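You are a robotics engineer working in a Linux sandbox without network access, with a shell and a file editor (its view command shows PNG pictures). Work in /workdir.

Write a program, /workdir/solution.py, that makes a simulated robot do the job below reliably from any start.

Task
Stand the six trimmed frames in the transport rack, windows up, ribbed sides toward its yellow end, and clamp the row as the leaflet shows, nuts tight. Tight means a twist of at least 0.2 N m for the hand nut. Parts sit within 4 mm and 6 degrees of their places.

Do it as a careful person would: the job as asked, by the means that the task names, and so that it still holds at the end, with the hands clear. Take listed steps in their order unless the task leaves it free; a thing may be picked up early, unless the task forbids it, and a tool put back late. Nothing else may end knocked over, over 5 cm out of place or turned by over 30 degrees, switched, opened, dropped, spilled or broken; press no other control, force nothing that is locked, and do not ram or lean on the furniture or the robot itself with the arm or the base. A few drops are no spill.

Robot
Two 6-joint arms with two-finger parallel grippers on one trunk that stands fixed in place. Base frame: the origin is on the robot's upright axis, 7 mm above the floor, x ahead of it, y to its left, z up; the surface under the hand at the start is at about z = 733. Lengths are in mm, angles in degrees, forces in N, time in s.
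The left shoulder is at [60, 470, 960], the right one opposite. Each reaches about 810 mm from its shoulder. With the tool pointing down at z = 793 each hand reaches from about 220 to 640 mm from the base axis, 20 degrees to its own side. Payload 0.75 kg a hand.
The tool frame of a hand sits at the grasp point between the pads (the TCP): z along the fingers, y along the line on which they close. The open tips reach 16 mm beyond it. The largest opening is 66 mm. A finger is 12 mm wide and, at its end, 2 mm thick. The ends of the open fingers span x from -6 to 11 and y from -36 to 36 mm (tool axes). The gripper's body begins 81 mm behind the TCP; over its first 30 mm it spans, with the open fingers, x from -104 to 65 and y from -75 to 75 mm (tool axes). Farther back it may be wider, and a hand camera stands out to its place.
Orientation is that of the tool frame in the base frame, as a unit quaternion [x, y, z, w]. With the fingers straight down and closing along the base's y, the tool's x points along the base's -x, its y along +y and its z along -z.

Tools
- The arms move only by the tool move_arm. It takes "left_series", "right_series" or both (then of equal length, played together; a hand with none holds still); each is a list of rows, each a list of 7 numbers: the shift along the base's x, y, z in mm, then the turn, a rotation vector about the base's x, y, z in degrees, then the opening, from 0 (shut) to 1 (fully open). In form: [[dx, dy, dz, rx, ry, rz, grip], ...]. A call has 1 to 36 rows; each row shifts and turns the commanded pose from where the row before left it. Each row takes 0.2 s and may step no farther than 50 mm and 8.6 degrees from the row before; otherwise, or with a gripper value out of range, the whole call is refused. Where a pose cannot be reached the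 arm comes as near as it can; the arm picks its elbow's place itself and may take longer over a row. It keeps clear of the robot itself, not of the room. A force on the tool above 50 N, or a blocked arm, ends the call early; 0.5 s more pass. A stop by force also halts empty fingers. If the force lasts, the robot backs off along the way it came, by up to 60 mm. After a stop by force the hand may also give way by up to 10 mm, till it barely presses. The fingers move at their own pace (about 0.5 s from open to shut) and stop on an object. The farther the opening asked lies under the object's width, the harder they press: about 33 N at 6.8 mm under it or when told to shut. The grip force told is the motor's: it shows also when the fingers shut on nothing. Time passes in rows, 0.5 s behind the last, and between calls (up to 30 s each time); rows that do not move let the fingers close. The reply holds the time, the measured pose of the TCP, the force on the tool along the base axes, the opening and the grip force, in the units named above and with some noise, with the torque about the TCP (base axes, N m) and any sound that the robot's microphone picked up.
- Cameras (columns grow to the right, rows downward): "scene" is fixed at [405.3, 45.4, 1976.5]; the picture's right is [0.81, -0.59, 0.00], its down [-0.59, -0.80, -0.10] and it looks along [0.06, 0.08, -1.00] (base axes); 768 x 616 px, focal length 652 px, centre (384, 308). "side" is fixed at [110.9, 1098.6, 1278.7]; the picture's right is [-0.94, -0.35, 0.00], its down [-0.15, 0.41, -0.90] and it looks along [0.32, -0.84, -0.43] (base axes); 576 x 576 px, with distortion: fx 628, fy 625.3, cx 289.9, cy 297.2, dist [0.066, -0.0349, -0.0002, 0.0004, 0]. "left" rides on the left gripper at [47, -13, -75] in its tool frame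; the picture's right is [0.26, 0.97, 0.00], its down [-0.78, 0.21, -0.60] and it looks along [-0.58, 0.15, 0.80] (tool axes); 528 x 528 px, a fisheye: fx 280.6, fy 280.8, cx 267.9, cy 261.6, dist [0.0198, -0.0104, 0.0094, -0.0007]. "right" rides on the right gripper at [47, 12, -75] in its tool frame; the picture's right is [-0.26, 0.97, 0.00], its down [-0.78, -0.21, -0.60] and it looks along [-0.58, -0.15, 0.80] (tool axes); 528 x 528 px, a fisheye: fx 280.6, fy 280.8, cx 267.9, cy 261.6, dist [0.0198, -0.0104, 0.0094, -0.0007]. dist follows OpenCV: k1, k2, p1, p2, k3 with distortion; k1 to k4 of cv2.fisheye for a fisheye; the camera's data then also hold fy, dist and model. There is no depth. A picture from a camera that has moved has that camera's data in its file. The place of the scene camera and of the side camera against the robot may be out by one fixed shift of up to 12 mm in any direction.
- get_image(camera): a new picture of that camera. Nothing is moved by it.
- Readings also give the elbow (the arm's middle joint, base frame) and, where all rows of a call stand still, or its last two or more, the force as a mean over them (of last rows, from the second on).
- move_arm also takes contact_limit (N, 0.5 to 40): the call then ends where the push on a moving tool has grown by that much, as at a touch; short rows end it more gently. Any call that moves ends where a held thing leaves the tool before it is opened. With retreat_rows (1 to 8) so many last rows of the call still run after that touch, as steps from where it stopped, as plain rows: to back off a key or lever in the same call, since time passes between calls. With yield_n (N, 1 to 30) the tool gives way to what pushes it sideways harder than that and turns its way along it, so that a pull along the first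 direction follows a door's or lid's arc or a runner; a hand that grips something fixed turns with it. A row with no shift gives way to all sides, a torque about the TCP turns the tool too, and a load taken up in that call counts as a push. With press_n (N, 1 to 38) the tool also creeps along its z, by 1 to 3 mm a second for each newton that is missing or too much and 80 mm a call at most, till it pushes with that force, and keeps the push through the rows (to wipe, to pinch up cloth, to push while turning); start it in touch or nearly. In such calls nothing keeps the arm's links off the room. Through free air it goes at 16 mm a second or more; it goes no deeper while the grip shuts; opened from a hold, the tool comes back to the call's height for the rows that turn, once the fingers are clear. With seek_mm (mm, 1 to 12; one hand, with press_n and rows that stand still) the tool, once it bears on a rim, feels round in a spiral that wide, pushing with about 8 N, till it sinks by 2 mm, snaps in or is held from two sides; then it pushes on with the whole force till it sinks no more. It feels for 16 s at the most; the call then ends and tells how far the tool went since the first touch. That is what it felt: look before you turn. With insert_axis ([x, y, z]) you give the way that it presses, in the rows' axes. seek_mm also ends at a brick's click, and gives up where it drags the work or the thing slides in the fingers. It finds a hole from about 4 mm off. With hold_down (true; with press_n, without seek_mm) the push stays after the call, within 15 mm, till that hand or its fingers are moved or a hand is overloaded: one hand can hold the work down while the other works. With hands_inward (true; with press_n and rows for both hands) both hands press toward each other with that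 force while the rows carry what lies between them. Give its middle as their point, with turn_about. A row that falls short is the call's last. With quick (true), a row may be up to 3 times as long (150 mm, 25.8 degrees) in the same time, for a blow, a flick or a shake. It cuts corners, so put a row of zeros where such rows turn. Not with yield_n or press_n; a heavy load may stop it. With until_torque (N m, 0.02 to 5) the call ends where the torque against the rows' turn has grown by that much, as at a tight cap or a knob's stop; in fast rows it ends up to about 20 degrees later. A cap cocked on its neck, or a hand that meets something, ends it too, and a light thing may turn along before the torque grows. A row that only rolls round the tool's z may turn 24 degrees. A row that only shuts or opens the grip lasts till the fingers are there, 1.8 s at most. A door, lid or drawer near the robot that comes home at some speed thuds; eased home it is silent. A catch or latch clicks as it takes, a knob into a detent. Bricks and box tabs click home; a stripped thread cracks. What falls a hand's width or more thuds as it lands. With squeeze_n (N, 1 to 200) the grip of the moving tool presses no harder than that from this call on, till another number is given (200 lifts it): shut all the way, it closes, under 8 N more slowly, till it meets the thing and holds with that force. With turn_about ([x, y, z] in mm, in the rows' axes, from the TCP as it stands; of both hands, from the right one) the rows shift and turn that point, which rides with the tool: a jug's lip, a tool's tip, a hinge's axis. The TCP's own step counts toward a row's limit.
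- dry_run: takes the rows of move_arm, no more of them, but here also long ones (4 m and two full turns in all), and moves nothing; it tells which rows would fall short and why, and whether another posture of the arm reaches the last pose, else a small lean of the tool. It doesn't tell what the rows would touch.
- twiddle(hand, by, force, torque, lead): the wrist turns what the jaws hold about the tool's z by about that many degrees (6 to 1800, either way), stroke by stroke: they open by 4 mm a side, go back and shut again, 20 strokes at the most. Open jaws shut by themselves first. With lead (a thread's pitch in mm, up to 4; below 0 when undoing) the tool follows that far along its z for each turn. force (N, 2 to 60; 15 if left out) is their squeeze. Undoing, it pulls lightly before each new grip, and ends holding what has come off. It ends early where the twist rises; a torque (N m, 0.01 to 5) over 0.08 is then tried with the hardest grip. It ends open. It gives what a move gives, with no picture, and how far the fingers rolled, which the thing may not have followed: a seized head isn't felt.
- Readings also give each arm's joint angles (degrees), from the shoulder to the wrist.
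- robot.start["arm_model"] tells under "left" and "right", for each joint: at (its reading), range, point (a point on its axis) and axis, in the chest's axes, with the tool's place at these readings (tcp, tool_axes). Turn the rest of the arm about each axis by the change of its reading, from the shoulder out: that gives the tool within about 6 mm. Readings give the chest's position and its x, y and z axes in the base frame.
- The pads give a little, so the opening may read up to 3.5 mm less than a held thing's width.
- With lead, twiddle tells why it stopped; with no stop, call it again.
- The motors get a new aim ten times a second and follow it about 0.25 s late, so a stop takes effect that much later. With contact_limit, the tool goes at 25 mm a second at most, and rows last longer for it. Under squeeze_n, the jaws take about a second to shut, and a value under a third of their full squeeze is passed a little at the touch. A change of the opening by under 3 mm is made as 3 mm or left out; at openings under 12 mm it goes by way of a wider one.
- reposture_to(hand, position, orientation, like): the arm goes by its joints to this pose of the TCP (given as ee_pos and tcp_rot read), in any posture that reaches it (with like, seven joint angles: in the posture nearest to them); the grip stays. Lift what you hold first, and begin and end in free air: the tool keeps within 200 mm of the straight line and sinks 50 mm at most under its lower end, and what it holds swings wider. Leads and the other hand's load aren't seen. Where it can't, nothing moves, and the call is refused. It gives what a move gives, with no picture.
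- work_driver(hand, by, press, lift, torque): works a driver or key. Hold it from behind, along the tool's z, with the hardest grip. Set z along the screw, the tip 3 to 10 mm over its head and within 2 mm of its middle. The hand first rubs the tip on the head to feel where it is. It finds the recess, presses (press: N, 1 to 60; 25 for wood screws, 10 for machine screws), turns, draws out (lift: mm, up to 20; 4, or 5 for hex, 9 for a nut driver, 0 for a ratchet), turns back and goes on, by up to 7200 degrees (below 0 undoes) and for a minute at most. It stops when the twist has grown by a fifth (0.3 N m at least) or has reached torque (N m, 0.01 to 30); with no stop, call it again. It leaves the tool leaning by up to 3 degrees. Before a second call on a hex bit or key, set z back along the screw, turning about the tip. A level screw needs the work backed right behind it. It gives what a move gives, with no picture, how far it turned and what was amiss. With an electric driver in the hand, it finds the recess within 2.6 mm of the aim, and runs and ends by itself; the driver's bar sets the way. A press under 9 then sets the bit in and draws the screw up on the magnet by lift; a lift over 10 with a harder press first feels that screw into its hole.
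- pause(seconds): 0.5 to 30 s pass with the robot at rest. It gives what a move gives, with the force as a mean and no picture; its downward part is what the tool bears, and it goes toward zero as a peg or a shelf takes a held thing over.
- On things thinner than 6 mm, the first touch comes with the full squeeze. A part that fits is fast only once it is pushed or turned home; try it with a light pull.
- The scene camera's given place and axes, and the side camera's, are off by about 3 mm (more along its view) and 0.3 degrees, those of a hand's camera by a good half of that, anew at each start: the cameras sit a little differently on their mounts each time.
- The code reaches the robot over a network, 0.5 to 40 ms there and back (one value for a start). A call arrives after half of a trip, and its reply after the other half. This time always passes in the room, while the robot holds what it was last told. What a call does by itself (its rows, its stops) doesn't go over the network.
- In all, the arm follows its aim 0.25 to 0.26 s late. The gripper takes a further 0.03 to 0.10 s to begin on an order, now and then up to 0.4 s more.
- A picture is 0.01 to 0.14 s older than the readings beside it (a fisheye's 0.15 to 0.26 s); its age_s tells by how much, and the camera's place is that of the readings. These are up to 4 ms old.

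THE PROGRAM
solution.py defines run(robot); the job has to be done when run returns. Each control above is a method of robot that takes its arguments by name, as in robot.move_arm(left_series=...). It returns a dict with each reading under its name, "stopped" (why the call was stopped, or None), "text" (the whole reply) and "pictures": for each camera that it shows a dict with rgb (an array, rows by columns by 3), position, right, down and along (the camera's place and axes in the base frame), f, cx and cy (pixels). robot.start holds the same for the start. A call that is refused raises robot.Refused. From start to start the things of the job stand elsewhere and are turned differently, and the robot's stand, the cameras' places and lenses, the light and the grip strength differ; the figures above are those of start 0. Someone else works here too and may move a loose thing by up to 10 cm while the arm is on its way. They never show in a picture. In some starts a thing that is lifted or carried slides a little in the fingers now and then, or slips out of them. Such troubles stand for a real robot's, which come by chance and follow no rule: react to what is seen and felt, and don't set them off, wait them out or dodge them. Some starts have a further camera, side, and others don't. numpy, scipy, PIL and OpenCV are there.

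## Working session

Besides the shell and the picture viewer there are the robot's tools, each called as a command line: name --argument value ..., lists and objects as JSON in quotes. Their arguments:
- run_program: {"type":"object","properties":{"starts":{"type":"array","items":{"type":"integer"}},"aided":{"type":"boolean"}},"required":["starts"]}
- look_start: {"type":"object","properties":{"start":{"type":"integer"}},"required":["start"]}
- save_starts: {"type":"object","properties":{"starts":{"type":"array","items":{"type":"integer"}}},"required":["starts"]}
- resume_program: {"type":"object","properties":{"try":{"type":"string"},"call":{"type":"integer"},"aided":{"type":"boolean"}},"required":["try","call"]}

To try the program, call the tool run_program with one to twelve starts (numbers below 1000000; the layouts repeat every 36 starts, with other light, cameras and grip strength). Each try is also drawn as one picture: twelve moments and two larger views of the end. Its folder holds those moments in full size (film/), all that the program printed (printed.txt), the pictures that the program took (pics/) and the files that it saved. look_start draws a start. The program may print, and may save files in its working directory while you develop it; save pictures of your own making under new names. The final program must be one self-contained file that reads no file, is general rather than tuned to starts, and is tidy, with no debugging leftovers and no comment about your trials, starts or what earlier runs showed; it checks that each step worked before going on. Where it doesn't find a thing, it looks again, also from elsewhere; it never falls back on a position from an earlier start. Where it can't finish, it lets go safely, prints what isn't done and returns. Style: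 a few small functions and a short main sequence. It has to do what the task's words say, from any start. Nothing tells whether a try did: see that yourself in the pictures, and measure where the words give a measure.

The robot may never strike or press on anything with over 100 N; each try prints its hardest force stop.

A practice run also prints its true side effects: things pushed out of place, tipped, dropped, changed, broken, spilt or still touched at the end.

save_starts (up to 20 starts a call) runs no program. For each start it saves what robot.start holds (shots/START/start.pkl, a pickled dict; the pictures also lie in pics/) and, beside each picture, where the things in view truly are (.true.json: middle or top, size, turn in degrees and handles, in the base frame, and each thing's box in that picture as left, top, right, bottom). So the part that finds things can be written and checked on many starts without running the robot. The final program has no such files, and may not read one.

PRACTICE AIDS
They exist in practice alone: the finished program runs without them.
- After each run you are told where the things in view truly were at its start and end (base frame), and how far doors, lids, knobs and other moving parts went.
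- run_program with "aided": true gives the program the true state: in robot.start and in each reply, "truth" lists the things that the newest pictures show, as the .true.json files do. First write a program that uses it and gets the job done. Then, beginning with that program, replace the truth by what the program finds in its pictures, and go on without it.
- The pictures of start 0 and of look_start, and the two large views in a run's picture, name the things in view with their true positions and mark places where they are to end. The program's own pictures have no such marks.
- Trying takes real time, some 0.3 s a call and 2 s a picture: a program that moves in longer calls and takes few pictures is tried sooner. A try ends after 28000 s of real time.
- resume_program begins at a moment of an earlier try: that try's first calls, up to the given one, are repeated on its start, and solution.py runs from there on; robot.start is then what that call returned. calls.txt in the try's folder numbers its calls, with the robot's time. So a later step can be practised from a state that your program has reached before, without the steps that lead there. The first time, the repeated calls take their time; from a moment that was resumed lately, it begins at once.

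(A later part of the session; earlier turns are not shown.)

```bash
cd /workdir && cat src/hook.py src/exp3.py dev/lib.py dev/rv.py dev/ov.sh dev/sh.sh dev/lg.sh; ls dev runs | head -150; df -h . | tail -1
```

```text
import zlib, pickle, time, os, traceback
np.set_printoptions(suppress=True,precision=2,linewidth=200)
NAMES={'transport rack':('rack',(0,0,-95)),'trimmed frame':('frame',(7,0,0)),'foam pad':('pad',(0,0,0)),'spacer tube':('tube',(0,0,0)),'hold-down bar':('bar',(0,0,0)),'hand nut':('nut',(0,0,0)),'peg board':('board',(0,0,-20)),'leaflet':('leaflet',(0,-23.7,0.7))}
class Dev: n=0; calls=0; truth=[]; all={}; t0=time.time(); time=0; rt=0; reply=None; f=None; save=True; tries=0; files={}
def log(*a):
    if Dev.f is None: Dev.f=open('log.txt','w')
    print('[%d %.0fs %.0f/%.0f]'%(Dev.calls,Dev.time,Dev.rt,time.time()-Dev.t0),*a,file=Dev.f,flush=True)
def true_pose(t):
    k,o=NAMES[t['name']]; M=pose(t['centre'])@turn(Z,t.get('yaw',0))@turn(X,t.get('tilt',0))@pose(o)
    return k,(M@turn(X,60) if k=='leaflet' else M)
class Proxy:
    def __init__(s,r): s.r=r; s.start=r.start; s.Refused=r.Refused; s.see(r.start)
    def see(s,r):
        if r.get('truth') and r.get('pictures'):
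            Dev.truth=[t for t in r['truth'] if t['name'] in NAMES and abs(t['centre'][1])<750]
            for t in Dev.truth: Dev.all[t['name'],tuple(t['centre'])]=t
    def __getattr__(s,n):
        f=getattr(s.r,n)
        def g(**k):
            t=time.time(); r=f(**k); Dev.rt+=time.time()-t; Dev.calls+=1; Dev.time=r.get('time',Dev.time); s.see(r)
            if n!='get_image': Dev.reply=r
            extra={k:v for k,v in r.items() if not k.startswith(('left','right','chest')) and k not in('time','text','pictures','truth') and v}
            if set(extra)-{'stops so far'}: log('REPLY',{k:v for k,v in extra.items() if not k.startswith('stopped in')})
            return r
        return g
def rack_truth():
    R=[t for t in Dev.truth if 'rack' in t['name']]
    if R: Dev.rack=R[-1]
    return getattr(Dev,'rack',None)
def terr(thing):
    if not rack_truth(): return None
    R=true_pose(Dev.rack)[1]; D=R@inv(thing.world.rack.pose) if thing.kind!='rack' else pose(); E=D@thing.pose
    c=[(norm(place_of(M-E)),i,M,t) for i,t in enumerate(Dev.truth) for k,M in [true_pose(t)] if k==thing.kind]
    if not c or min(c)[0]>60: return None
    _,_,M,t=min(c); M=min(M@SYMMETRIES.get(thing.kind,pose()[None]),key=lambda M:gap(M,E)[1]); s=spin_of(E@inv(M))
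    if thing.kind in('tube','nut'): s=s-M[:3,2]*(s@M[:3,2])
    return np.r_[(place_of(E@inv(pose(NAMES[t['name']][1])))-t['centre'])@R[:3,:3],s@R[:3,:3]].round(1)
def picture(shot):
    im=cv2.resize((255*(shot.rgb[:,:,::-1]/255)**.7).astype(np.uint8),None,fx=2,fy=2,interpolation=cv2.INTER_CUBIC)
    for o in outlines_of([shot],shot.world.things):
        for p,ok in zip(o.pixels(shot.world.state),o.fitting()):
            x,y=np.round((p+.5)*2-1).astype(int); im[y-1:y+2,x-1:x+2]=(0,255,255) if ok else (255,0,255) if o.thing.kind=='nut' else (0,0,255)
    m=cv2.resize(shot.clear,None,fx=2,fy=2); im[cv2.morphologyEx(m,cv2.MORPH_GRADIENT,np.ones((2,2)))>0]=(255,128,0)
    return im[:1056,:1056] if shot.arm else cv2.resize(im,(1316,1056))
def draw(shots,name): cv2.imwrite(name+'.jpg',np.hstack([picture(s) for s in shots]),[1,88])
_absorb=absorb; _spot=spot
def absorb(shots,focus=()):
    _absorb(shots,focus); Dev.tries+=1
def spot(shots,thing,doubts):
    Dev.n+=1; name='v%04d_%d'%(Dev.calls,Dev.n%10); w=thing.world; b=thing.pose; Dev.tries=0; rack_truth()
    who=[f.name for f in traceback.extract_stack()[:-1] if f.name in('examine','approach','take','insert','sits','set_down','turn_nut','withdraw','look_around')][-1:]
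    if Dev.save and Dev.truth:
        r=w.robot; w.robot=None; pickle.dump(dump((w,shots,thing,doubts,Dev.truth,Dev.rack,who)),open(name+'.rec','wb')); w.robot=r
    fit=_spot(shots,thing,doubts)
    if Dev.save and fit<.6 and not Dev.truth: draw(shots,name)
    log('  ',name,*who,''.join(s.arm.name[0] if s.arm else 's' for s in shots),thing.kind,'%.2f'%fit+'+'*(Dev.tries-1),'moved %.1f %.1f'%gap(b,thing.pose),'err',terr(thing))
    return fit
def checkpoint(world,tag=''):
    r=world.robot; world.robot=None; pickle.dump(dump(world),open('ck%d.pkl'%Dev.calls,'wb')); world.robot=r; log('CHECKPOINT',tag)
import io
class Pk(pickle.Pickler):
    def persistent_id(s,o):
        if isinstance(o,Shape): return 'SHAPES[%r]'%[k for k,v in SHAPES.items() if v is o][0]
        if isinstance(o,np.ndarray) and o.size>200000:
            f=os.path.abspath('im%08x.png'%zlib.crc32(o))
            if not os.path.exists(f): cv2.imwrite(f,np.uint8(o.round()))
            return 'cv2.imread(%r,-1).astype(%r)'%(f,str(o.dtype))
        if isinstance(o,Seat): return 'SEATS[%d]'%[k for k,v in enumerate(SEATS) if v is o][0]
        return o.__name__ if isinstance(o,type) and globals().get(o.__name__) is o and o.__module__==__name__ else None
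class Un(pickle.Unpickler):
    def persistent_load(s,n): return eval(n)
def dump(o): b=io.BytesIO(); Pk(b).dump(o); return b.getvalue()
def undump(f): return Un(io.BytesIO(pickle.load(open(f,'rb')))).load()
import resource
def hd(h,M=None):
    T=h.grasp if M is None else M@h.grasp
    return '%s at%s z%s y%s c%.1f'%(h.arm.name,place_of(h.grasp@pose(9*Z)).round(),T[:3,2].round(1),T[:3,1].round(1),h.cost)
def wrap(name,before=None,after=None):
    f=globals()[name]
    def g(*a,**k):
        if before: before(*a,**k)
        r=f(*a,**k)
        if after: after(r,*a,**k)
        return r
    globals()[name]=g
def rel(thing):
    R=[t for t in Dev.all.values() if 'rack' in t['name']]
    c=[(norm(place_of(M-thing.pose)),i,M,t) for i,t in enumerate(Dev.truth) for k,M in [true_pose(t)] if k==thing.kind]
    R=[t for t in Dev.truth if 'rack' in t['name']] or R
    if R and c: return place_of(inv(true_pose(R[-1])[1])@min(c)[2]).round(1),min(c)[3].get('tilt',0),round(min(c)[3].get('yaw',0)-R[-1]['yaw'],1)
wrap('fill',lambda w,s:checkpoint(w,(s.kind,s.local[0,3].item())),lambda r,w,s:log('FILLED',s.kind,'cpu %d'%time.process_time(),'mem',resource.getrusage(0).ru_maxrss//1000))
wrap('tighten',lambda n:checkpoint(n.world,'tighten'),lambda r,n:log('TIGHT'))
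wrap('take',lambda t,h:log('TAKE',t.kind,place_of(t.pose).round(),hd(h,t.pose),h.arm.ik(t.pose@h.grasp).round()),lambda r,t,h:log('  taken open',h.arm.opening,'off',place_of(inv(h.grasp)@h.arm.grasp).round(1),spin_of(inv(h.grasp)@h.arm.grasp).round(1)))
wrap('best_exchange',None,lambda r,*a,**k:log('EXCHANGE',r and ('air' if r.in_air else 'table',round(float(r.cost),1),place_of(r.pose).round().tolist(),hd(r.old,r.pose),hd(r.new,r.pose))))
wrap('insert',lambda a,l,d:log('INSERT',a.name,a.ik(a.world.rack.pose@l@a.grasp).round()))
wrap('poke',None,lambda r,a,M,d:log('  poke %.1f'%r,(place_of(a.held.pose-M)@a.world.rack.pose[:3,:3])[:2].round(1)))
wrap('sits',None,lambda r,t,s,*a:log('  sits',r,place_of(inv(t.world.rack.pose)@t.pose).round(1),'true',*(rel(t) or ())))
wrap('turn_nut',None,lambda r,a,n,s:log('  stroke',len(s),r,'z %.1f'%(inv(n.world.rack.pose)@n.pose)[2,3],*(rel(n) or ())))
wrap('withdraw',lambda a:log('WITHDRAW',a.name,a.held and a.held.kind))
def found(r,w):
    Dev.truth=list(Dev.all.values()); log('FOUND',*['%s%s'%(t.kind[:2],'?' if terr(t) is None else '%d/%d'%(norm(terr(t)[:3]),norm(terr(t)[3:])*(t.kind in('frame','rack')))) for t in w.things])
wrap('look_around',None,found)
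wrap('survey',lambda w:(Dev.all.clear(),checkpoint(w,'survey')))
wrap('thread_takes',None,lambda r,a:log('  thread',r,'rise %.1f'%(a.tool-Dev.before)[2,3]))
wrap('glide',lambda a,*k:setattr(Dev,'before',a.tool))
wrap('follow',None,lambda r,p,*a,**k:k and log('  twist',next(iter(p)).torque[2]))
wrap('try_out',None,lambda r,s,k,M:len(s)<4 and k=='frame' and log('   try %.0f %.2f'%r[:2]))
def limit(w):
    Dev.looks=getattr(Dev,'looks',0)+1
    if Dev.looks>int(open('/workdir/dev/looks.txt').read()): raise RuntimeError('too many troubles')
wrap('look_around',limit)
def _ti(s,*a): Exception.__init__(s,*a); log('TROUBLE',*a,'@',*[f.name for f in traceback.extract_stack()[:-1] if f.name in globals() and f.name!='run'][-5:])
Trouble.__init__=_ti
_run=run; _World=World
def run(robot):
  global look_around
  try:
    cv2.setNumThreads(1); robot=Proxy(robot)
    if robot.start['time']>0:
        f=open('/workdir/dev/resume.txt').read().strip(); w=undump(f); w.robot=robot; Dev.calls=int(f.split('ck')[-1][:-4])
        _World.__new__=staticmethod(lambda c,*a:w if a else object.__new__(c)); _World.__init__=lambda s,r:None
        for a in w.arms: a.note(robot.start)
        if w.things and not os.path.exists('/workdir/dev/resume_look'):
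            la=look_around
            def look_around(w): globals()['look_around']=la
    _run(robot)
  except Exception: log(traceback.format_exc()); print(traceback.format_exc()[-800:])
  log('END cpu %d'%time.process_time())
import sys,glob,json,pickle,os
os.environ['OPENBLAS_NUM_THREADS']='1'
src=''.join(open(f).read() for f in sorted(glob.glob('/workdir/src/[1-9]_*.py')))+open('/workdir/src/hook.py').read()
_f='/tmp/fake_src%d.py'%os.getpid(); open(_f,'w').write(src); exec(compile(src,_f,'exec'))
cv2.setNumThreads(1)
def log(*a): pass
Dev.save=False
def load(f):
    if isinstance(f,int): f=sorted(glob.glob(f'/workdir/runs/*_start{f}/survey.pkl'))[-1]
    w,shots,truth=undump(f)
    for s in shots: s.jitter=w.jitter if hasattr(w,'jitter') else w.jitters[0] if hasattr(w,'jitters') else s.jitter; s.rgb=cv2.GaussianBlur(np.float32(s.rgb),(0,0),.7) if not hasattr(s,"clear") else np.float32(s.rgb); s.clear=s.clear_view()
    Dev.truth=truth
    return w,shots,truth
HAVE=sorted({int(f.split('start')[1].split('/')[0]) for f in glob.glob('/workdir/runs/*/survey.pkl')})
class FR:
    def __init__(s,i): s.start=pickle.load(open(f'/workdir/shots/{i%36}/start.pkl','rb')); s.t=0
_load=load
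def load(f):
    w0,shots,truth=_load(f); w=World(FR(0))
    for s in shots:
        s.jitter=w.jitters[0]; s.world=w; s.arm=s.arm and w.arms[w0.arms.index(s.arm)]; s.postures={w.arms[w0.arms.index(a)]:p for a,p in s.postures.items()}
    return w,shots,truth
def fake_world(i):
    w=World(FR(i)); th={}
    for f in glob.glob(f'/workdir/shots/{i}/pics/*.true.json'):
        for t in json.load(open(f))['things']:
            if t['name'] in NAMES and abs(t['centre'][1])<750: th[t['name'],tuple(t['centre'])]=true_pose(t)
    th=sorted(th.values(),key=lambda p:p[0]!='rack'); R=th[0][1]
    w.state[w.height]=R[2,3]-740
    for k,M in th: Thing(w,k,M,[1,1,0,0,0,1])
    w.area=Delaunay(np.vstack([apply(t.pose,t.shape.corners)[:,:2]+d for t in w.things for d in((-15,0),(0,50),(0,-50))]))
    if not w.all('leaflet'):
        R=R@turn(Z,180*(R[1,0]>0)); Thing(w,'leaflet',R@pose((-25,225,0))@resting('leaflet',60),[1,1,0,0,0,1])
    for a in w.arms: a.read=a.wanted=AWAY; a.command=a.fk(AWAY)
    return w
_fw=fake_world
def fake_world(i):
    w=_fw(i); f=f'/workdir/shots/{i}/leaflet.npy'; t=w.all('leaflet')[0]
    if abs(abs((inv(w.rack.pose)@t.pose)[1,3])-225)>.01: return w
    if not os.path.exists(f):
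        class Rb(FR):
            def pause(s,**k): return s.start
            def get_image(s,**k): return s.start
        w.robot=Rb(i); s=Shot(w); w.colours[TABLE]=table_colour(s); w.things.remove(t); spot(s,w.rack,[(0,0)]); r=max((try_out([s],'leaflet',pose(RNG.normal(size=3)*(20,25,0)+(50,0,0))@pose(place_of(t.pose))@turn(Z,RNG.normal()*6)@pose(-place_of(t.pose))@t.pose if k>2 else Evidence([s]).search(SHAPES['leaflet'],resting('leaflet',60))[1]) for k in range(40)),key=first); print('leaflet',i,r[:2],place_of(inv(w.rack.pose)@r[2])); np.save(f,inv(w.rack.pose)@r[2]); return fake_world(i)
    t.put(w.rack.pose@np.load(f),w,ON_TABLE); return w
def rec(f):
    if not os.path.exists(f): r,n=f.split(':'); f=sorted(glob.glob(f'/workdir/runs/{r[:3]}_start{r[4:]}/v{n}*.rec'))[0]
    w,shots,thing,doubts,Dev.truth,Dev.rack,who=undump(f); return w,shots,thing,doubts,who
def zoom(shot,thing,size=620,gamma=.55,margin=25,dots=True):
    w=shot.world; P=shot.pixels(apply(thing.pose,thing.shape.points)).clip(0,528); c=(P.min(0)+P.max(0))/2; h=np.ptp(P,axis=0).max()/2+margin; k=size/2/h
    A=np.array([[k,0,size/2-k*c[0]],[0,k,size/2-k*c[1]]]); im=cv2.warpAffine((255*(shot.rgb[:,:,::-1]/255)**gamma).astype(np.uint8),A,(size,size),flags=cv2.INTER_CUBIC)
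    for o in outlines_of([shot],w.things) if dots else ():
        for p,ok in zip(o.pixels(w.state),o.fitting()):
            x,y=np.round(A@[*p,1]).astype(int)
            if 1<x<size and 1<y<size: im[y-1:y+2,x-1:x+2]=((0,255,255) if ok else (255,0,255) if thing.kind=='nut' else (0,0,255)) if o.thing is thing else ((255,255,0) if ok else (255,0,128))
    m=cv2.warpAffine(shot.clear,A,(size,size)); im[cv2.morphologyEx(m,cv2.MORPH_GRADIENT,np.ones((2,2)))>0]=(255,128,0)
    return im
def sheet(rows,f='/tmp/m.png'):
    n=max(map(len,rows)); cv2.imwrite(f,np.vstack([np.hstack(r+[0*r[0]]*(n-len(r))) for r in rows]))
exec(open('/workdir/dev/lib.py').read())
rows=[]
for f in sys.argv[1:]:
    w,shots,t,doubts,who=rec(f); e0=terr(t); fit=_spot(shots,t,doubts); print(f,who,t.kind,'%.2f'%fit,e0,terr(t))
    rows.append([zoom(s,t,int(os.environ.get('S',620))) for s in shots])
if os.environ.get('C'): a=sum(rows,[]); c=int(os.environ['C']); rows=[a[i:i+c] for i in range(0,len(a),c)]
sheet(rows)
#!/bin/bash
# one line per seat
for r in "$@"; do echo "== $r"; python3 - $r <<'P'
import sys,re
o=''
for l in open('/workdir/runs/%s/log.txt'%sys.argv[1]):
    m=re.match(r'\[(\d+) (\d+)s \S+\] +(\S+) ?(.*)',l)
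    if not m: continue
    n,t,k,r=m.groups(); w=r.split()
    if k=='CHECKPOINT' and r!='survey': o+='|%s@%s '%(re.sub(r'\W','',w[0])[:2],n)
    elif k=='TAKE': o+=re.search('left|right',r)[0][0].upper()+' '
    elif k=='poke': o+='%.0f '%float(w[0])
    elif k=='thread': o+='r%.0f '%float(w[2])
    elif k=='stroke': o+='!' if w[1]=='True' else '.'
    elif k=='sits' and w[0]=='False': o+='NOSIT '
    elif k=='TROUBLE': o+='\n  %s TROUBLE %s\n'%(n,r.replace('; the commanded pose is now the measured one','').replace('assemble ',''))
    elif k=='END': o+='END %ss %s'%(t,r)
print(o)
P
done
#!/bin/bash
# short log: dev/sh.sh run [from [to]]
awk -v a=${2:-0} -v b=${3:-999999} '{n=substr($1,2)+0} n>=a&&n<=b' /workdir/runs/$1/log.txt | grep -v "^\S* \S* \S*    v[0-9]" | grep -v "WITHDRAW.*None\|CHECKPOINT survey\|FILLED" | sed -E 's/^\[([0-9]+) [^]]*\]/\1/; s/ +/ /g; s/\[ /[/g; s/\. /'" "'/g; s/\.\]/]/g; s/-0( |\])/0\1/g' | awk '/ poke /{printf "%s ",$3; p=1; next} / try /{printf "t%s ",$3; p=1; next} / twist /{printf "T%s ",$3; p=1; next} / thread /{printf "r%s ",$5; p=1; next} / stroke /{printf "%s%s ",$6,($4=="True"?"!":""); p=1; next} {if(p)printf "\n"; p=0; print}' | cut -c1-${W:-190}
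#!/bin/bash
awk -v a=${2:-0} -v b=${3:-999999} '{n=substr($1,2)+0} n>=a&&n<=b' /workdir/runs/$1/log.txt | sed -E 's/^\[([0-9]+) [^]]*\]/\1/; s/ +/ /g; s/\[ /[/g; s/\. /'" "'/g; s/\.\]/]/g; s/-0( |\])/0\1/g; s/^[0-9]+ v/v/' | cut -c1-${W:-190}
dev:
a.txt
b.txt
ba.py
ba_005_start0.pkl
ba_005_start4.pkl
ba_005_start9.pkl
base0.py
boxfit.py
boxposes.pkl
calib.pkl
carve.py
carve0.npz
carve1.npz
carve2.py
ed.py
exp_nut.py
fake.py
fake.txt
fake0.txt
fake1.txt
fing.py
fing2.py
fit1.py
fit_bar.pkl
fit_frame.pkl
fit_nut.pkl
fit_pad.pkl
fit_rack.pkl
fit_tube.pkl
fr.py
fr2.py
fr3.py
geo.py
gk.py
kfit.py
kfit2.py
kin.py
kin_005_start0_off+sag+play.pkl
kin_005_start0_off+sag.pkl
kin_005_start0_off.pkl
kin_005_start4_off+sag+play.pkl
kin_005_start4_off+sag.pkl
kin_005_start4_off.pkl
kin_005_start9_off+sag+play.pkl
kin_005_start9_off+sag.pkl
kin_005_start9_off.pkl
kposes9.pkl
lg.sh
lib.py
looks.txt
m.png
m2.png
meas.py
meas2.py
meas3.py
mont.py
ov.sh
poses_005_start0.pkl
poses_005_start4.pkl
poses_005_start9.pkl
prof.py
rv.py
scene9.pkl
sh.sh
summ.py
summ.txt
t.py
t10.py
t11.py
t12.py
t13.py
t14.py
t2.py
t3.py
t4.py
t5.py
t6.py
t7.py
t8.py
t9.py
undef.py
vis0.bak
vis0.py

runs:
003_start4
004_start0
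005_start0
005_start4
005_start9
006_start4
007_start9
008_start0
008_start4
008_start9
009_start9
010_start9
011_start9
012_start9
013_start9
014_start9
015_start9
016_start9
017_start9
018_start9
019_start9
020_start9
021_start0
021_start1
021_start2
021_start3
021_start4
021_start5
022_start13
022_start18
022_start23
022_start25
022_start27
022_start31
022_start6
022_start8
024_start6
025_start0
025_start2
025_start5
025_start9
026_start0
026_start1
026_start11
026_start2
026_start29
026_start5
026_start7
026_start9
/dev/vda        252G  5.1G   77G   7% /
```

```bash
cd /workdir && dev/ov.sh 026_start0 026_start1 026_start2 026_start5 026_start7 026_start9 026_start11 026_start29; ls runs/026_start1 | grep -v "^v\|^im\|^ck"; ls runs/026_start1/film
```

```text
== 026_start0
|fr@55 L 1 |fr@105 L 13 0 |fr@177 L 1 |fr@229 L 1 
  279 TROUBLE a frame is not where it should be @ fill sits confirm
|fr@335 L L 
  389 TROUBLE a frame is not where it should be @ fill fetch take confirm
|fr@443 L 13 1 |fr@513 R L 2 |fr@582 R 12 10 1 |pa@666 L -1 |pa@719 
  727 TROUBLE a pad is not where it should be @ fill fetch choose examine confirm

  783 TROUBLE a pad is not to be seen @ look_around
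END 1522s cpu 431
== 026_start1
|fr@55 L 2 |fr@109 L 1 |fr@163 L 13 1 |fr@235 L R 11 13 1 |fr@358 
  366 TROUBLE a frame is not where it should be @ fill fetch choose examine confirm
|fr@421 R R 2 |fr@522 R 2 |pa@570 L 1 |pa@621 R 7 0 |tu@696 L 0 |tu@751 L R 2 |ba@822 L 22 2 |nu@894 L 2 r10 -1 r3 |nu@965 L R 5 4 r8 4 r8 4 2 r1 |ti@1112 .
  1132 TROUBLE stopped in row 5 (left hand): the torque grew by the amount asked @ tighten turn_nut follow play
!...
  1167 TROUBLE stopped in row 3 (left hand): the torque grew by the amount asked @ tighten turn_nut follow play
!
  1176 TROUBLE stopped in row 14 (left hand): the torque grew by the amount asked @ tighten turn_nut follow play
!
  1185 TROUBLE stopped in row 7 (left hand): the torque grew by the amount asked @ tighten turn_nut follow play
!|ti@1188 .
  1207 TROUBLE stopped in row 7 (right hand): the torque grew by the amount asked @ tighten turn_nut follow play
!.
  1224 TROUBLE stopped in row 5 (right hand): the torque grew by the amount asked @ tighten turn_nut follow play
!..
  1251 TROUBLE stopped in row 12 (right hand): the torque grew by the amount asked @ tighten turn_nut follow play
!.........
  1334 TROUBLE stopped in row 35 (right hand): the torque grew by the amount asked @ tighten turn_nut follow play
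!.
  1351 TROUBLE stopped in row 3 (right hand): the torque grew by the amount asked @ tighten turn_nut follow play
!
  1360 TROUBLE stopped in row 18 (right hand): the held thing left the tool @ tighten turn_nut follow play
!|ti@1363 .
  1381 TROUBLE stopped in row 14 (left hand): the torque grew by the amount asked @ tighten turn_nut follow play
!
  1391 TROUBLE stopped in row 31 (left hand): the torque grew by the amount asked @ tighten turn_nut follow play
!END 2852s cpu 506
== 026_start2
|fr@55 L 10 1 |fr@137 L R 1 |fr@213 L R 0 |fr@302 L R 2 |fr@375 R 1 |fr@430 R R 12 12 12 13 11 12 13 13 12 12 12 12 12 13 12 12 
  777 TROUBLE a frame does not go in @ fill insert
|fr@857 R 12 12 2 |pa@943 L L -2 |pa@1015 R -1 |tu@1069 L 168 168 178 168 168 1 |tu@1215 L R 169 179 178 2 |ba@1343 R 
  1365 TROUBLE stopped in row 6 (right hand): the held thing left the tool @ insert go travel follow play
|ba@1420 R R 
  1473 TROUBLE the right arm does not reach that far @ fill insert poke settle glide

  1474 TROUBLE the right arm does not reach that far @ withdraw glide

  1530 TROUBLE a bar is not to be seen @ look_around
END 2930s cpu 658
== 026_start5
|fr@55 L 1 |fr@106 L R 11 1 |fr@211 L 12 13 14 1 |fr@340 L R 2 |fr@410 R R 12 12 2 |fr@530 R 9 1 |pa@594 L L 1 |pa@664 R -0 |tu@715 L 2 |tu@776 L R 179 168 178 168 178 168 1 |ba@953 R 17 2 |nu@1024 L 1 r2 |nu@1073 L R 4 3 r9 4 r10 4 4 5 4 r7 2 r-0 |ti@1255 
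  1257 TROUBLE the left arm has no room at its goal @ tighten go travel route
|ti@1311 
  1312 TROUBLE the left arm has no room at its goal @ tighten go travel route
|ti@1366 
  1367 TROUBLE the left arm has no room at its goal @ tighten go travel route
|ti@1421 
  1422 TROUBLE the left arm has no room at its goal @ tighten go travel route
END 2808s cpu 620
== 026_start7
|fr@55 L 0 |fr@107 L R 1 |fr@191 L 
  214 TROUBLE stopped in row 9 (left hand): the held thing left the tool @ fetch take glide follow play
|fr@269 L 12 13 1 |fr@354 L R 11 14 14 13 13 15 13 14 13 13 13 12 13 13 12 13 
  739 TROUBLE a frame does not go in @ fill insert
|fr@822 R R 12 13 10 14 13 13 15 18 13 13 10 14 13 13 13 13 
  1180 TROUBLE a frame does not go in @ fill insert
|fr@1257 R 1 |fr@1310 R 1 |fr@1365 R 12 13 12 12 12 13 12 13 12 12 12 12 12 13 12 12 
  1683 TROUBLE a frame does not go in @ fill insert
END 3304s cpu 878
== 026_start9
|fr@55 L 1 |fr@108 L 4 |fr@154 L 4 |fr@205 L 2 |fr@257 R 1 |fr@305 R R 1 |pa@376 L -1 |pa@434 R -1 |tu@484 L 178 168 168 168 178 168 1 |tu@636 L R 169 2 |ba@719 L 2 |nu@769 L 1 r9 2 r8 2 r9 2 r8 -1 r0 |nu@885 
  892 TROUBLE a nut is not where it should be @ fill fetch choose examine confirm
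|nu@947 L R 0 r2 |ti@1016 ..
  1044 TROUBLE stopped in row 12 (left hand): the torque grew by the amount asked @ tighten turn_nut follow play
!....
  1085 TROUBLE stopped in row 35 (left hand): the held thing left the tool @ tighten turn_nut follow play
!..
  1117 TROUBLE a nut does not come tight @ tighten
|ti@1173 
  1184 TROUBLE stopped in row 12 (left hand): the held thing left the tool @ tighten turn_nut follow play
!
  1194 TROUBLE stopped in row 13 (left hand): the held thing left the tool @ tighten turn_nut follow play
!|ti@1197 
  1199 TROUBLE the right arm has no room at its goal @ tighten go travel route
|ti@1252 
  1261 TROUBLE stopped in row 14 (left hand): the held thing left the tool @ tighten turn_nut follow play
!
  1270 TROUBLE stopped in row 27 (left hand): the held thing left the tool @ tighten turn_nut follow play
!|ti@1273 
  1274 TROUBLE the right arm has no room at its goal @ tighten go travel route
END 2572s cpu 500
== 026_start11
|fr@55 R 2 |fr@98 L R 13 2 |fr@201 L R 1 |fr@296 L R 10 1 |fr@389 R L R 1 |fr@497 R R 13 1 |pa@604 L 2 |pa@660 R R R R 
  731 TROUBLE the right arm has no room at its goal @ fill insert go travel route
|pa@804 R 
  822 TROUBLE the right arm has no room at its goal @ fill insert go travel route
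|pa@894 R 
  914 TROUBLE the right arm has no room at its goal @ fill insert go travel route
|pa@985 R 
  1003 TROUBLE the right arm has no room at its goal @ fill insert go travel route
END 1903s cpu 381
== 026_start29
L 
  77 TROUBLE a nut is not where it should be @ clear_behind_rack take confirm
|fr@131 L 2 L 
  188 TROUBLE the left arm finds no free way @ take approach go travel route
L 
  253 TROUBLE the left arm finds no free way @ take approach go travel route
L 
  317 TROUBLE the left arm finds no free way @ take approach go travel route
END 560s cpu 228
calls.txt
film
film.png
log.txt
pics
printed.txt
solution.py
00_0s.png
01_47s.png
02_162s.png
03_264s.png
04_420s.png
05_659s.png
06_978s.png
07_1209s.png
08_1490s.png
09_1847s.png
10_2521s.png
11_2852s.png
```

View /workdir/start0/pics/000_scene.png

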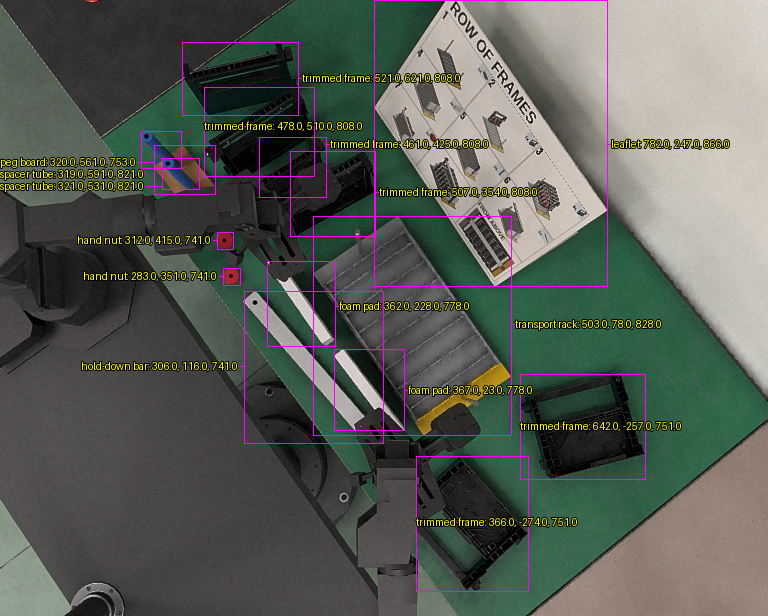

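```bash
cd /workdir && mkdir -p bak/src4 && cp src/*.py bak/src4/ && W=150 dev/lg.sh 026_start7 1365 1470 | head -30; W=150 dev/lg.sh 026_start2 470 560 | head -24;  W=150 dev/lg.sh 026_start7 400 480 | head -16
```

```text
v1365_9 sits rl rack 0.68++ moved 0.6 0.0 err [-0.3 7 -0.8 0 0 0.4]
v1365_0 sits rl frame 0.71 moved 0.1 0.1 err [-0.1 -0.8 0.1 0 -0.2 -0.4]
1365 sits True [62.5 0.9 88.1] true [62.6 1.7 88 ] 90 90.0
1365 FILLED frame cpu 642 mem 336
1365 CHECKPOINT ('frame', 105.0)
1371 try 25 0.43
1371 try -47 0.26
v1371_1 examine rr frame 0.75 moved 0.9 0.0 err [-1 -4 0 0 0 0]
1371 TAKE frame [354 -517 810] right at[0 67 -10] z[0.5 0.1 -0.9] y[-0.3 1 0 ] c0.3 [-20 -14 147 41 27 -71]
v1377_2 approach r frame 0.56 moved 0.3 0.0 err [-0.7 -4.3 0 0 0 0 ]
v1383_3 take r frame 0.86 moved 2.1 2.2 err [1.2 -2.5 0.4 -0.2 -2.2 -0.1]
1383 taken open 16.3 off [2.2 -0.8 -0.6] [-1.4 -0.7 0.9]
1383 INSERT right [43 42 62 -27 57 63]
v1397_4 insert llr frame 0.61++ moved 1.4 0.8 err [2.2 0.3 -0.3 1.2 -1.6 0 ]
v1397_5 insert llr rack 0.74 moved 0.1 0.0 err [-0.3 6.8 -0.9 0 0 0.4]
1404 poke 11.8 [-0.9 1.7]
v1415_6 insert llr frame 0.72 moved 2.6 1.1 err [1.3 -1.1 -0.2 -0.9 -1.1 -0.8]
v1415_7 insert llr rack 0.62++ moved 0.3 0.0 err [0.2 6.6 -0.9 0 0 0.4]
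1420 poke 12.8 [-1.9 3 ]
v1432_8 insert llr frame 0.59++ moved 1.2 0.9 err [1.2 -0.8 -1.2 -0.7 -1.8 0 ]
v1432_9 insert llr rack 0.69++ moved 0.2 0.0 err [-0.1 6.3 -0.8 0 0 0.4]
1439 poke 11.5 [-3.3 1.6]
v1450_0 insert llr frame 0.67++ moved 1.6 1.0 err [0.5 -0.9 -0.5 -0.9 -0.6 -0.7]
v1450_1 insert llr rack 0.62++ moved 0.2 0.1 err [0.2 6.5 -0.8 0 0 0.6]
1458 poke 12.3 [-3.4 2.9]
v1468_2 insert llr frame 0.71 moved 1.4 0.8 err [0.2 -1.1 0.1 -1 -0.9 -0.9]
v1468_3 insert llr rack 0.67++ moved 0.1 0.0 err [-0.1 6.5 -0.8 0 0 0.6]
v0474_4 take r frame 0.83 moved 2.2 2.3 err [4.4 5 0.8 -0.6 -1.4 0.3]
474 taken open 16.2 off [2 -0.2 1.5] [-2.1 0.7 1 ]
474 INSERT right [39 41 62 -21 55 51]
v0489_5 insert llr frame 0.72 moved 2.8 0.4 err [2.1 0.6 0.3 -0.2 -2.2 0.3]
v0489_6 insert llr rack 0.77 moved 0.1 0.0 err [1.4 -0.5 0.1 0 0 -0.7]
495 poke 12.5 [-2 2.4]
v0508_7 insert llr frame 0.70+ moved 0.4 0.5 err [1.9 1.2 0.3 -0.7 -1.7 0.2]
v0508_8 insert llr rack 0.67++ moved 0.1 0.0 err [1.2 -0.7 0.1 0 0 -0.7]
517 poke 12.2 [-0.2 3.4]
v0527_9 insert llr frame 0.72 moved 0.8 0.5 err [2.2 1.9 -0.4 -0.6 -2 -0.1]
v0527_0 insert llr rack 0.68++ moved 0.3 0.0 err [1.5 -0.5 0.1 0 0 -0.7]
536 poke 12.0 [-1.3 3.2]
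v0547_1 insert llr frame 0.70 moved 2.6 1.4 err [1.9 -0.1 0.6 -1.4 -2.2 0.2]
v0547_2 insert llr rack 0.69++ moved 0.0 0.0 err [1.6 -0.5 0.1 0 0 -0.6]
556 poke 13.1 [-0.2 2.3]
v0400_9 approach r frame 0.69 moved 1.1 0.1 err [3 -0.3 4 3.1 1.1 -1.9]
v0409_0 take r frame 0.74 moved 4.0 2.3 err [-0.4 -1.1 5.2 2.8 3 -1.6]
409 taken open 16.7 off [-0.3 -3.6 -0.2] [-0.5 2 0.4]
409 INSERT right [52 54 44 -36 66 71]
v0427_1 insert llr frame 0.58++ moved 1.4 0.8 err [1 -3.2 3.3 -0.3 -2.8 -0.7]
v0427_2 insert llr rack 0.70 moved 0.4 0.0 err [0.3 6.9 -1.1 0 0 0.4]
434 poke 10.6 [-4.3 -1.9]
v0447_3 insert llr frame 0.66++ moved 3.8 2.2 err [0.1 -1.6 1.2 1 -2 -1.1]
v0447_4 insert llr rack 0.73 moved 0.1 0.0 err [0.3 6.9 -1 0 0 0.3]
451 poke 14.4 [-1.1 2.6]
v0465_5 insert llr frame 0.58++ moved 1.5 1.4 err [1.6 -0.4 0.8 -1.1 -2.4 -0.8]
v0465_6 insert llr rack 0.79 moved 0.2 0.1 err [0.1 7.2 -0.9 0 0 0.4]
472 poke 13.5 [-0.9 2 ]
```

```bash
cd /workdir && S=640 python3 dev/rv.py 026_2:0527_9 026_7:0465_5
```

```text
026_2:0527_9 ['insert'] frame 0.73 [ 2.4  1.3 -0.1 -0.2 -2.4 -0. ] [ 2.1  2.  -0.5 -0.6 -2.1 -0. ]
026_7:0465_5 ['insert'] frame 0.55 [ 1.8  0.8  1.7 -0.2 -2.3 -1.8] [ 1.5 -0.3  1.  -1.  -2.5 -0.7]
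```

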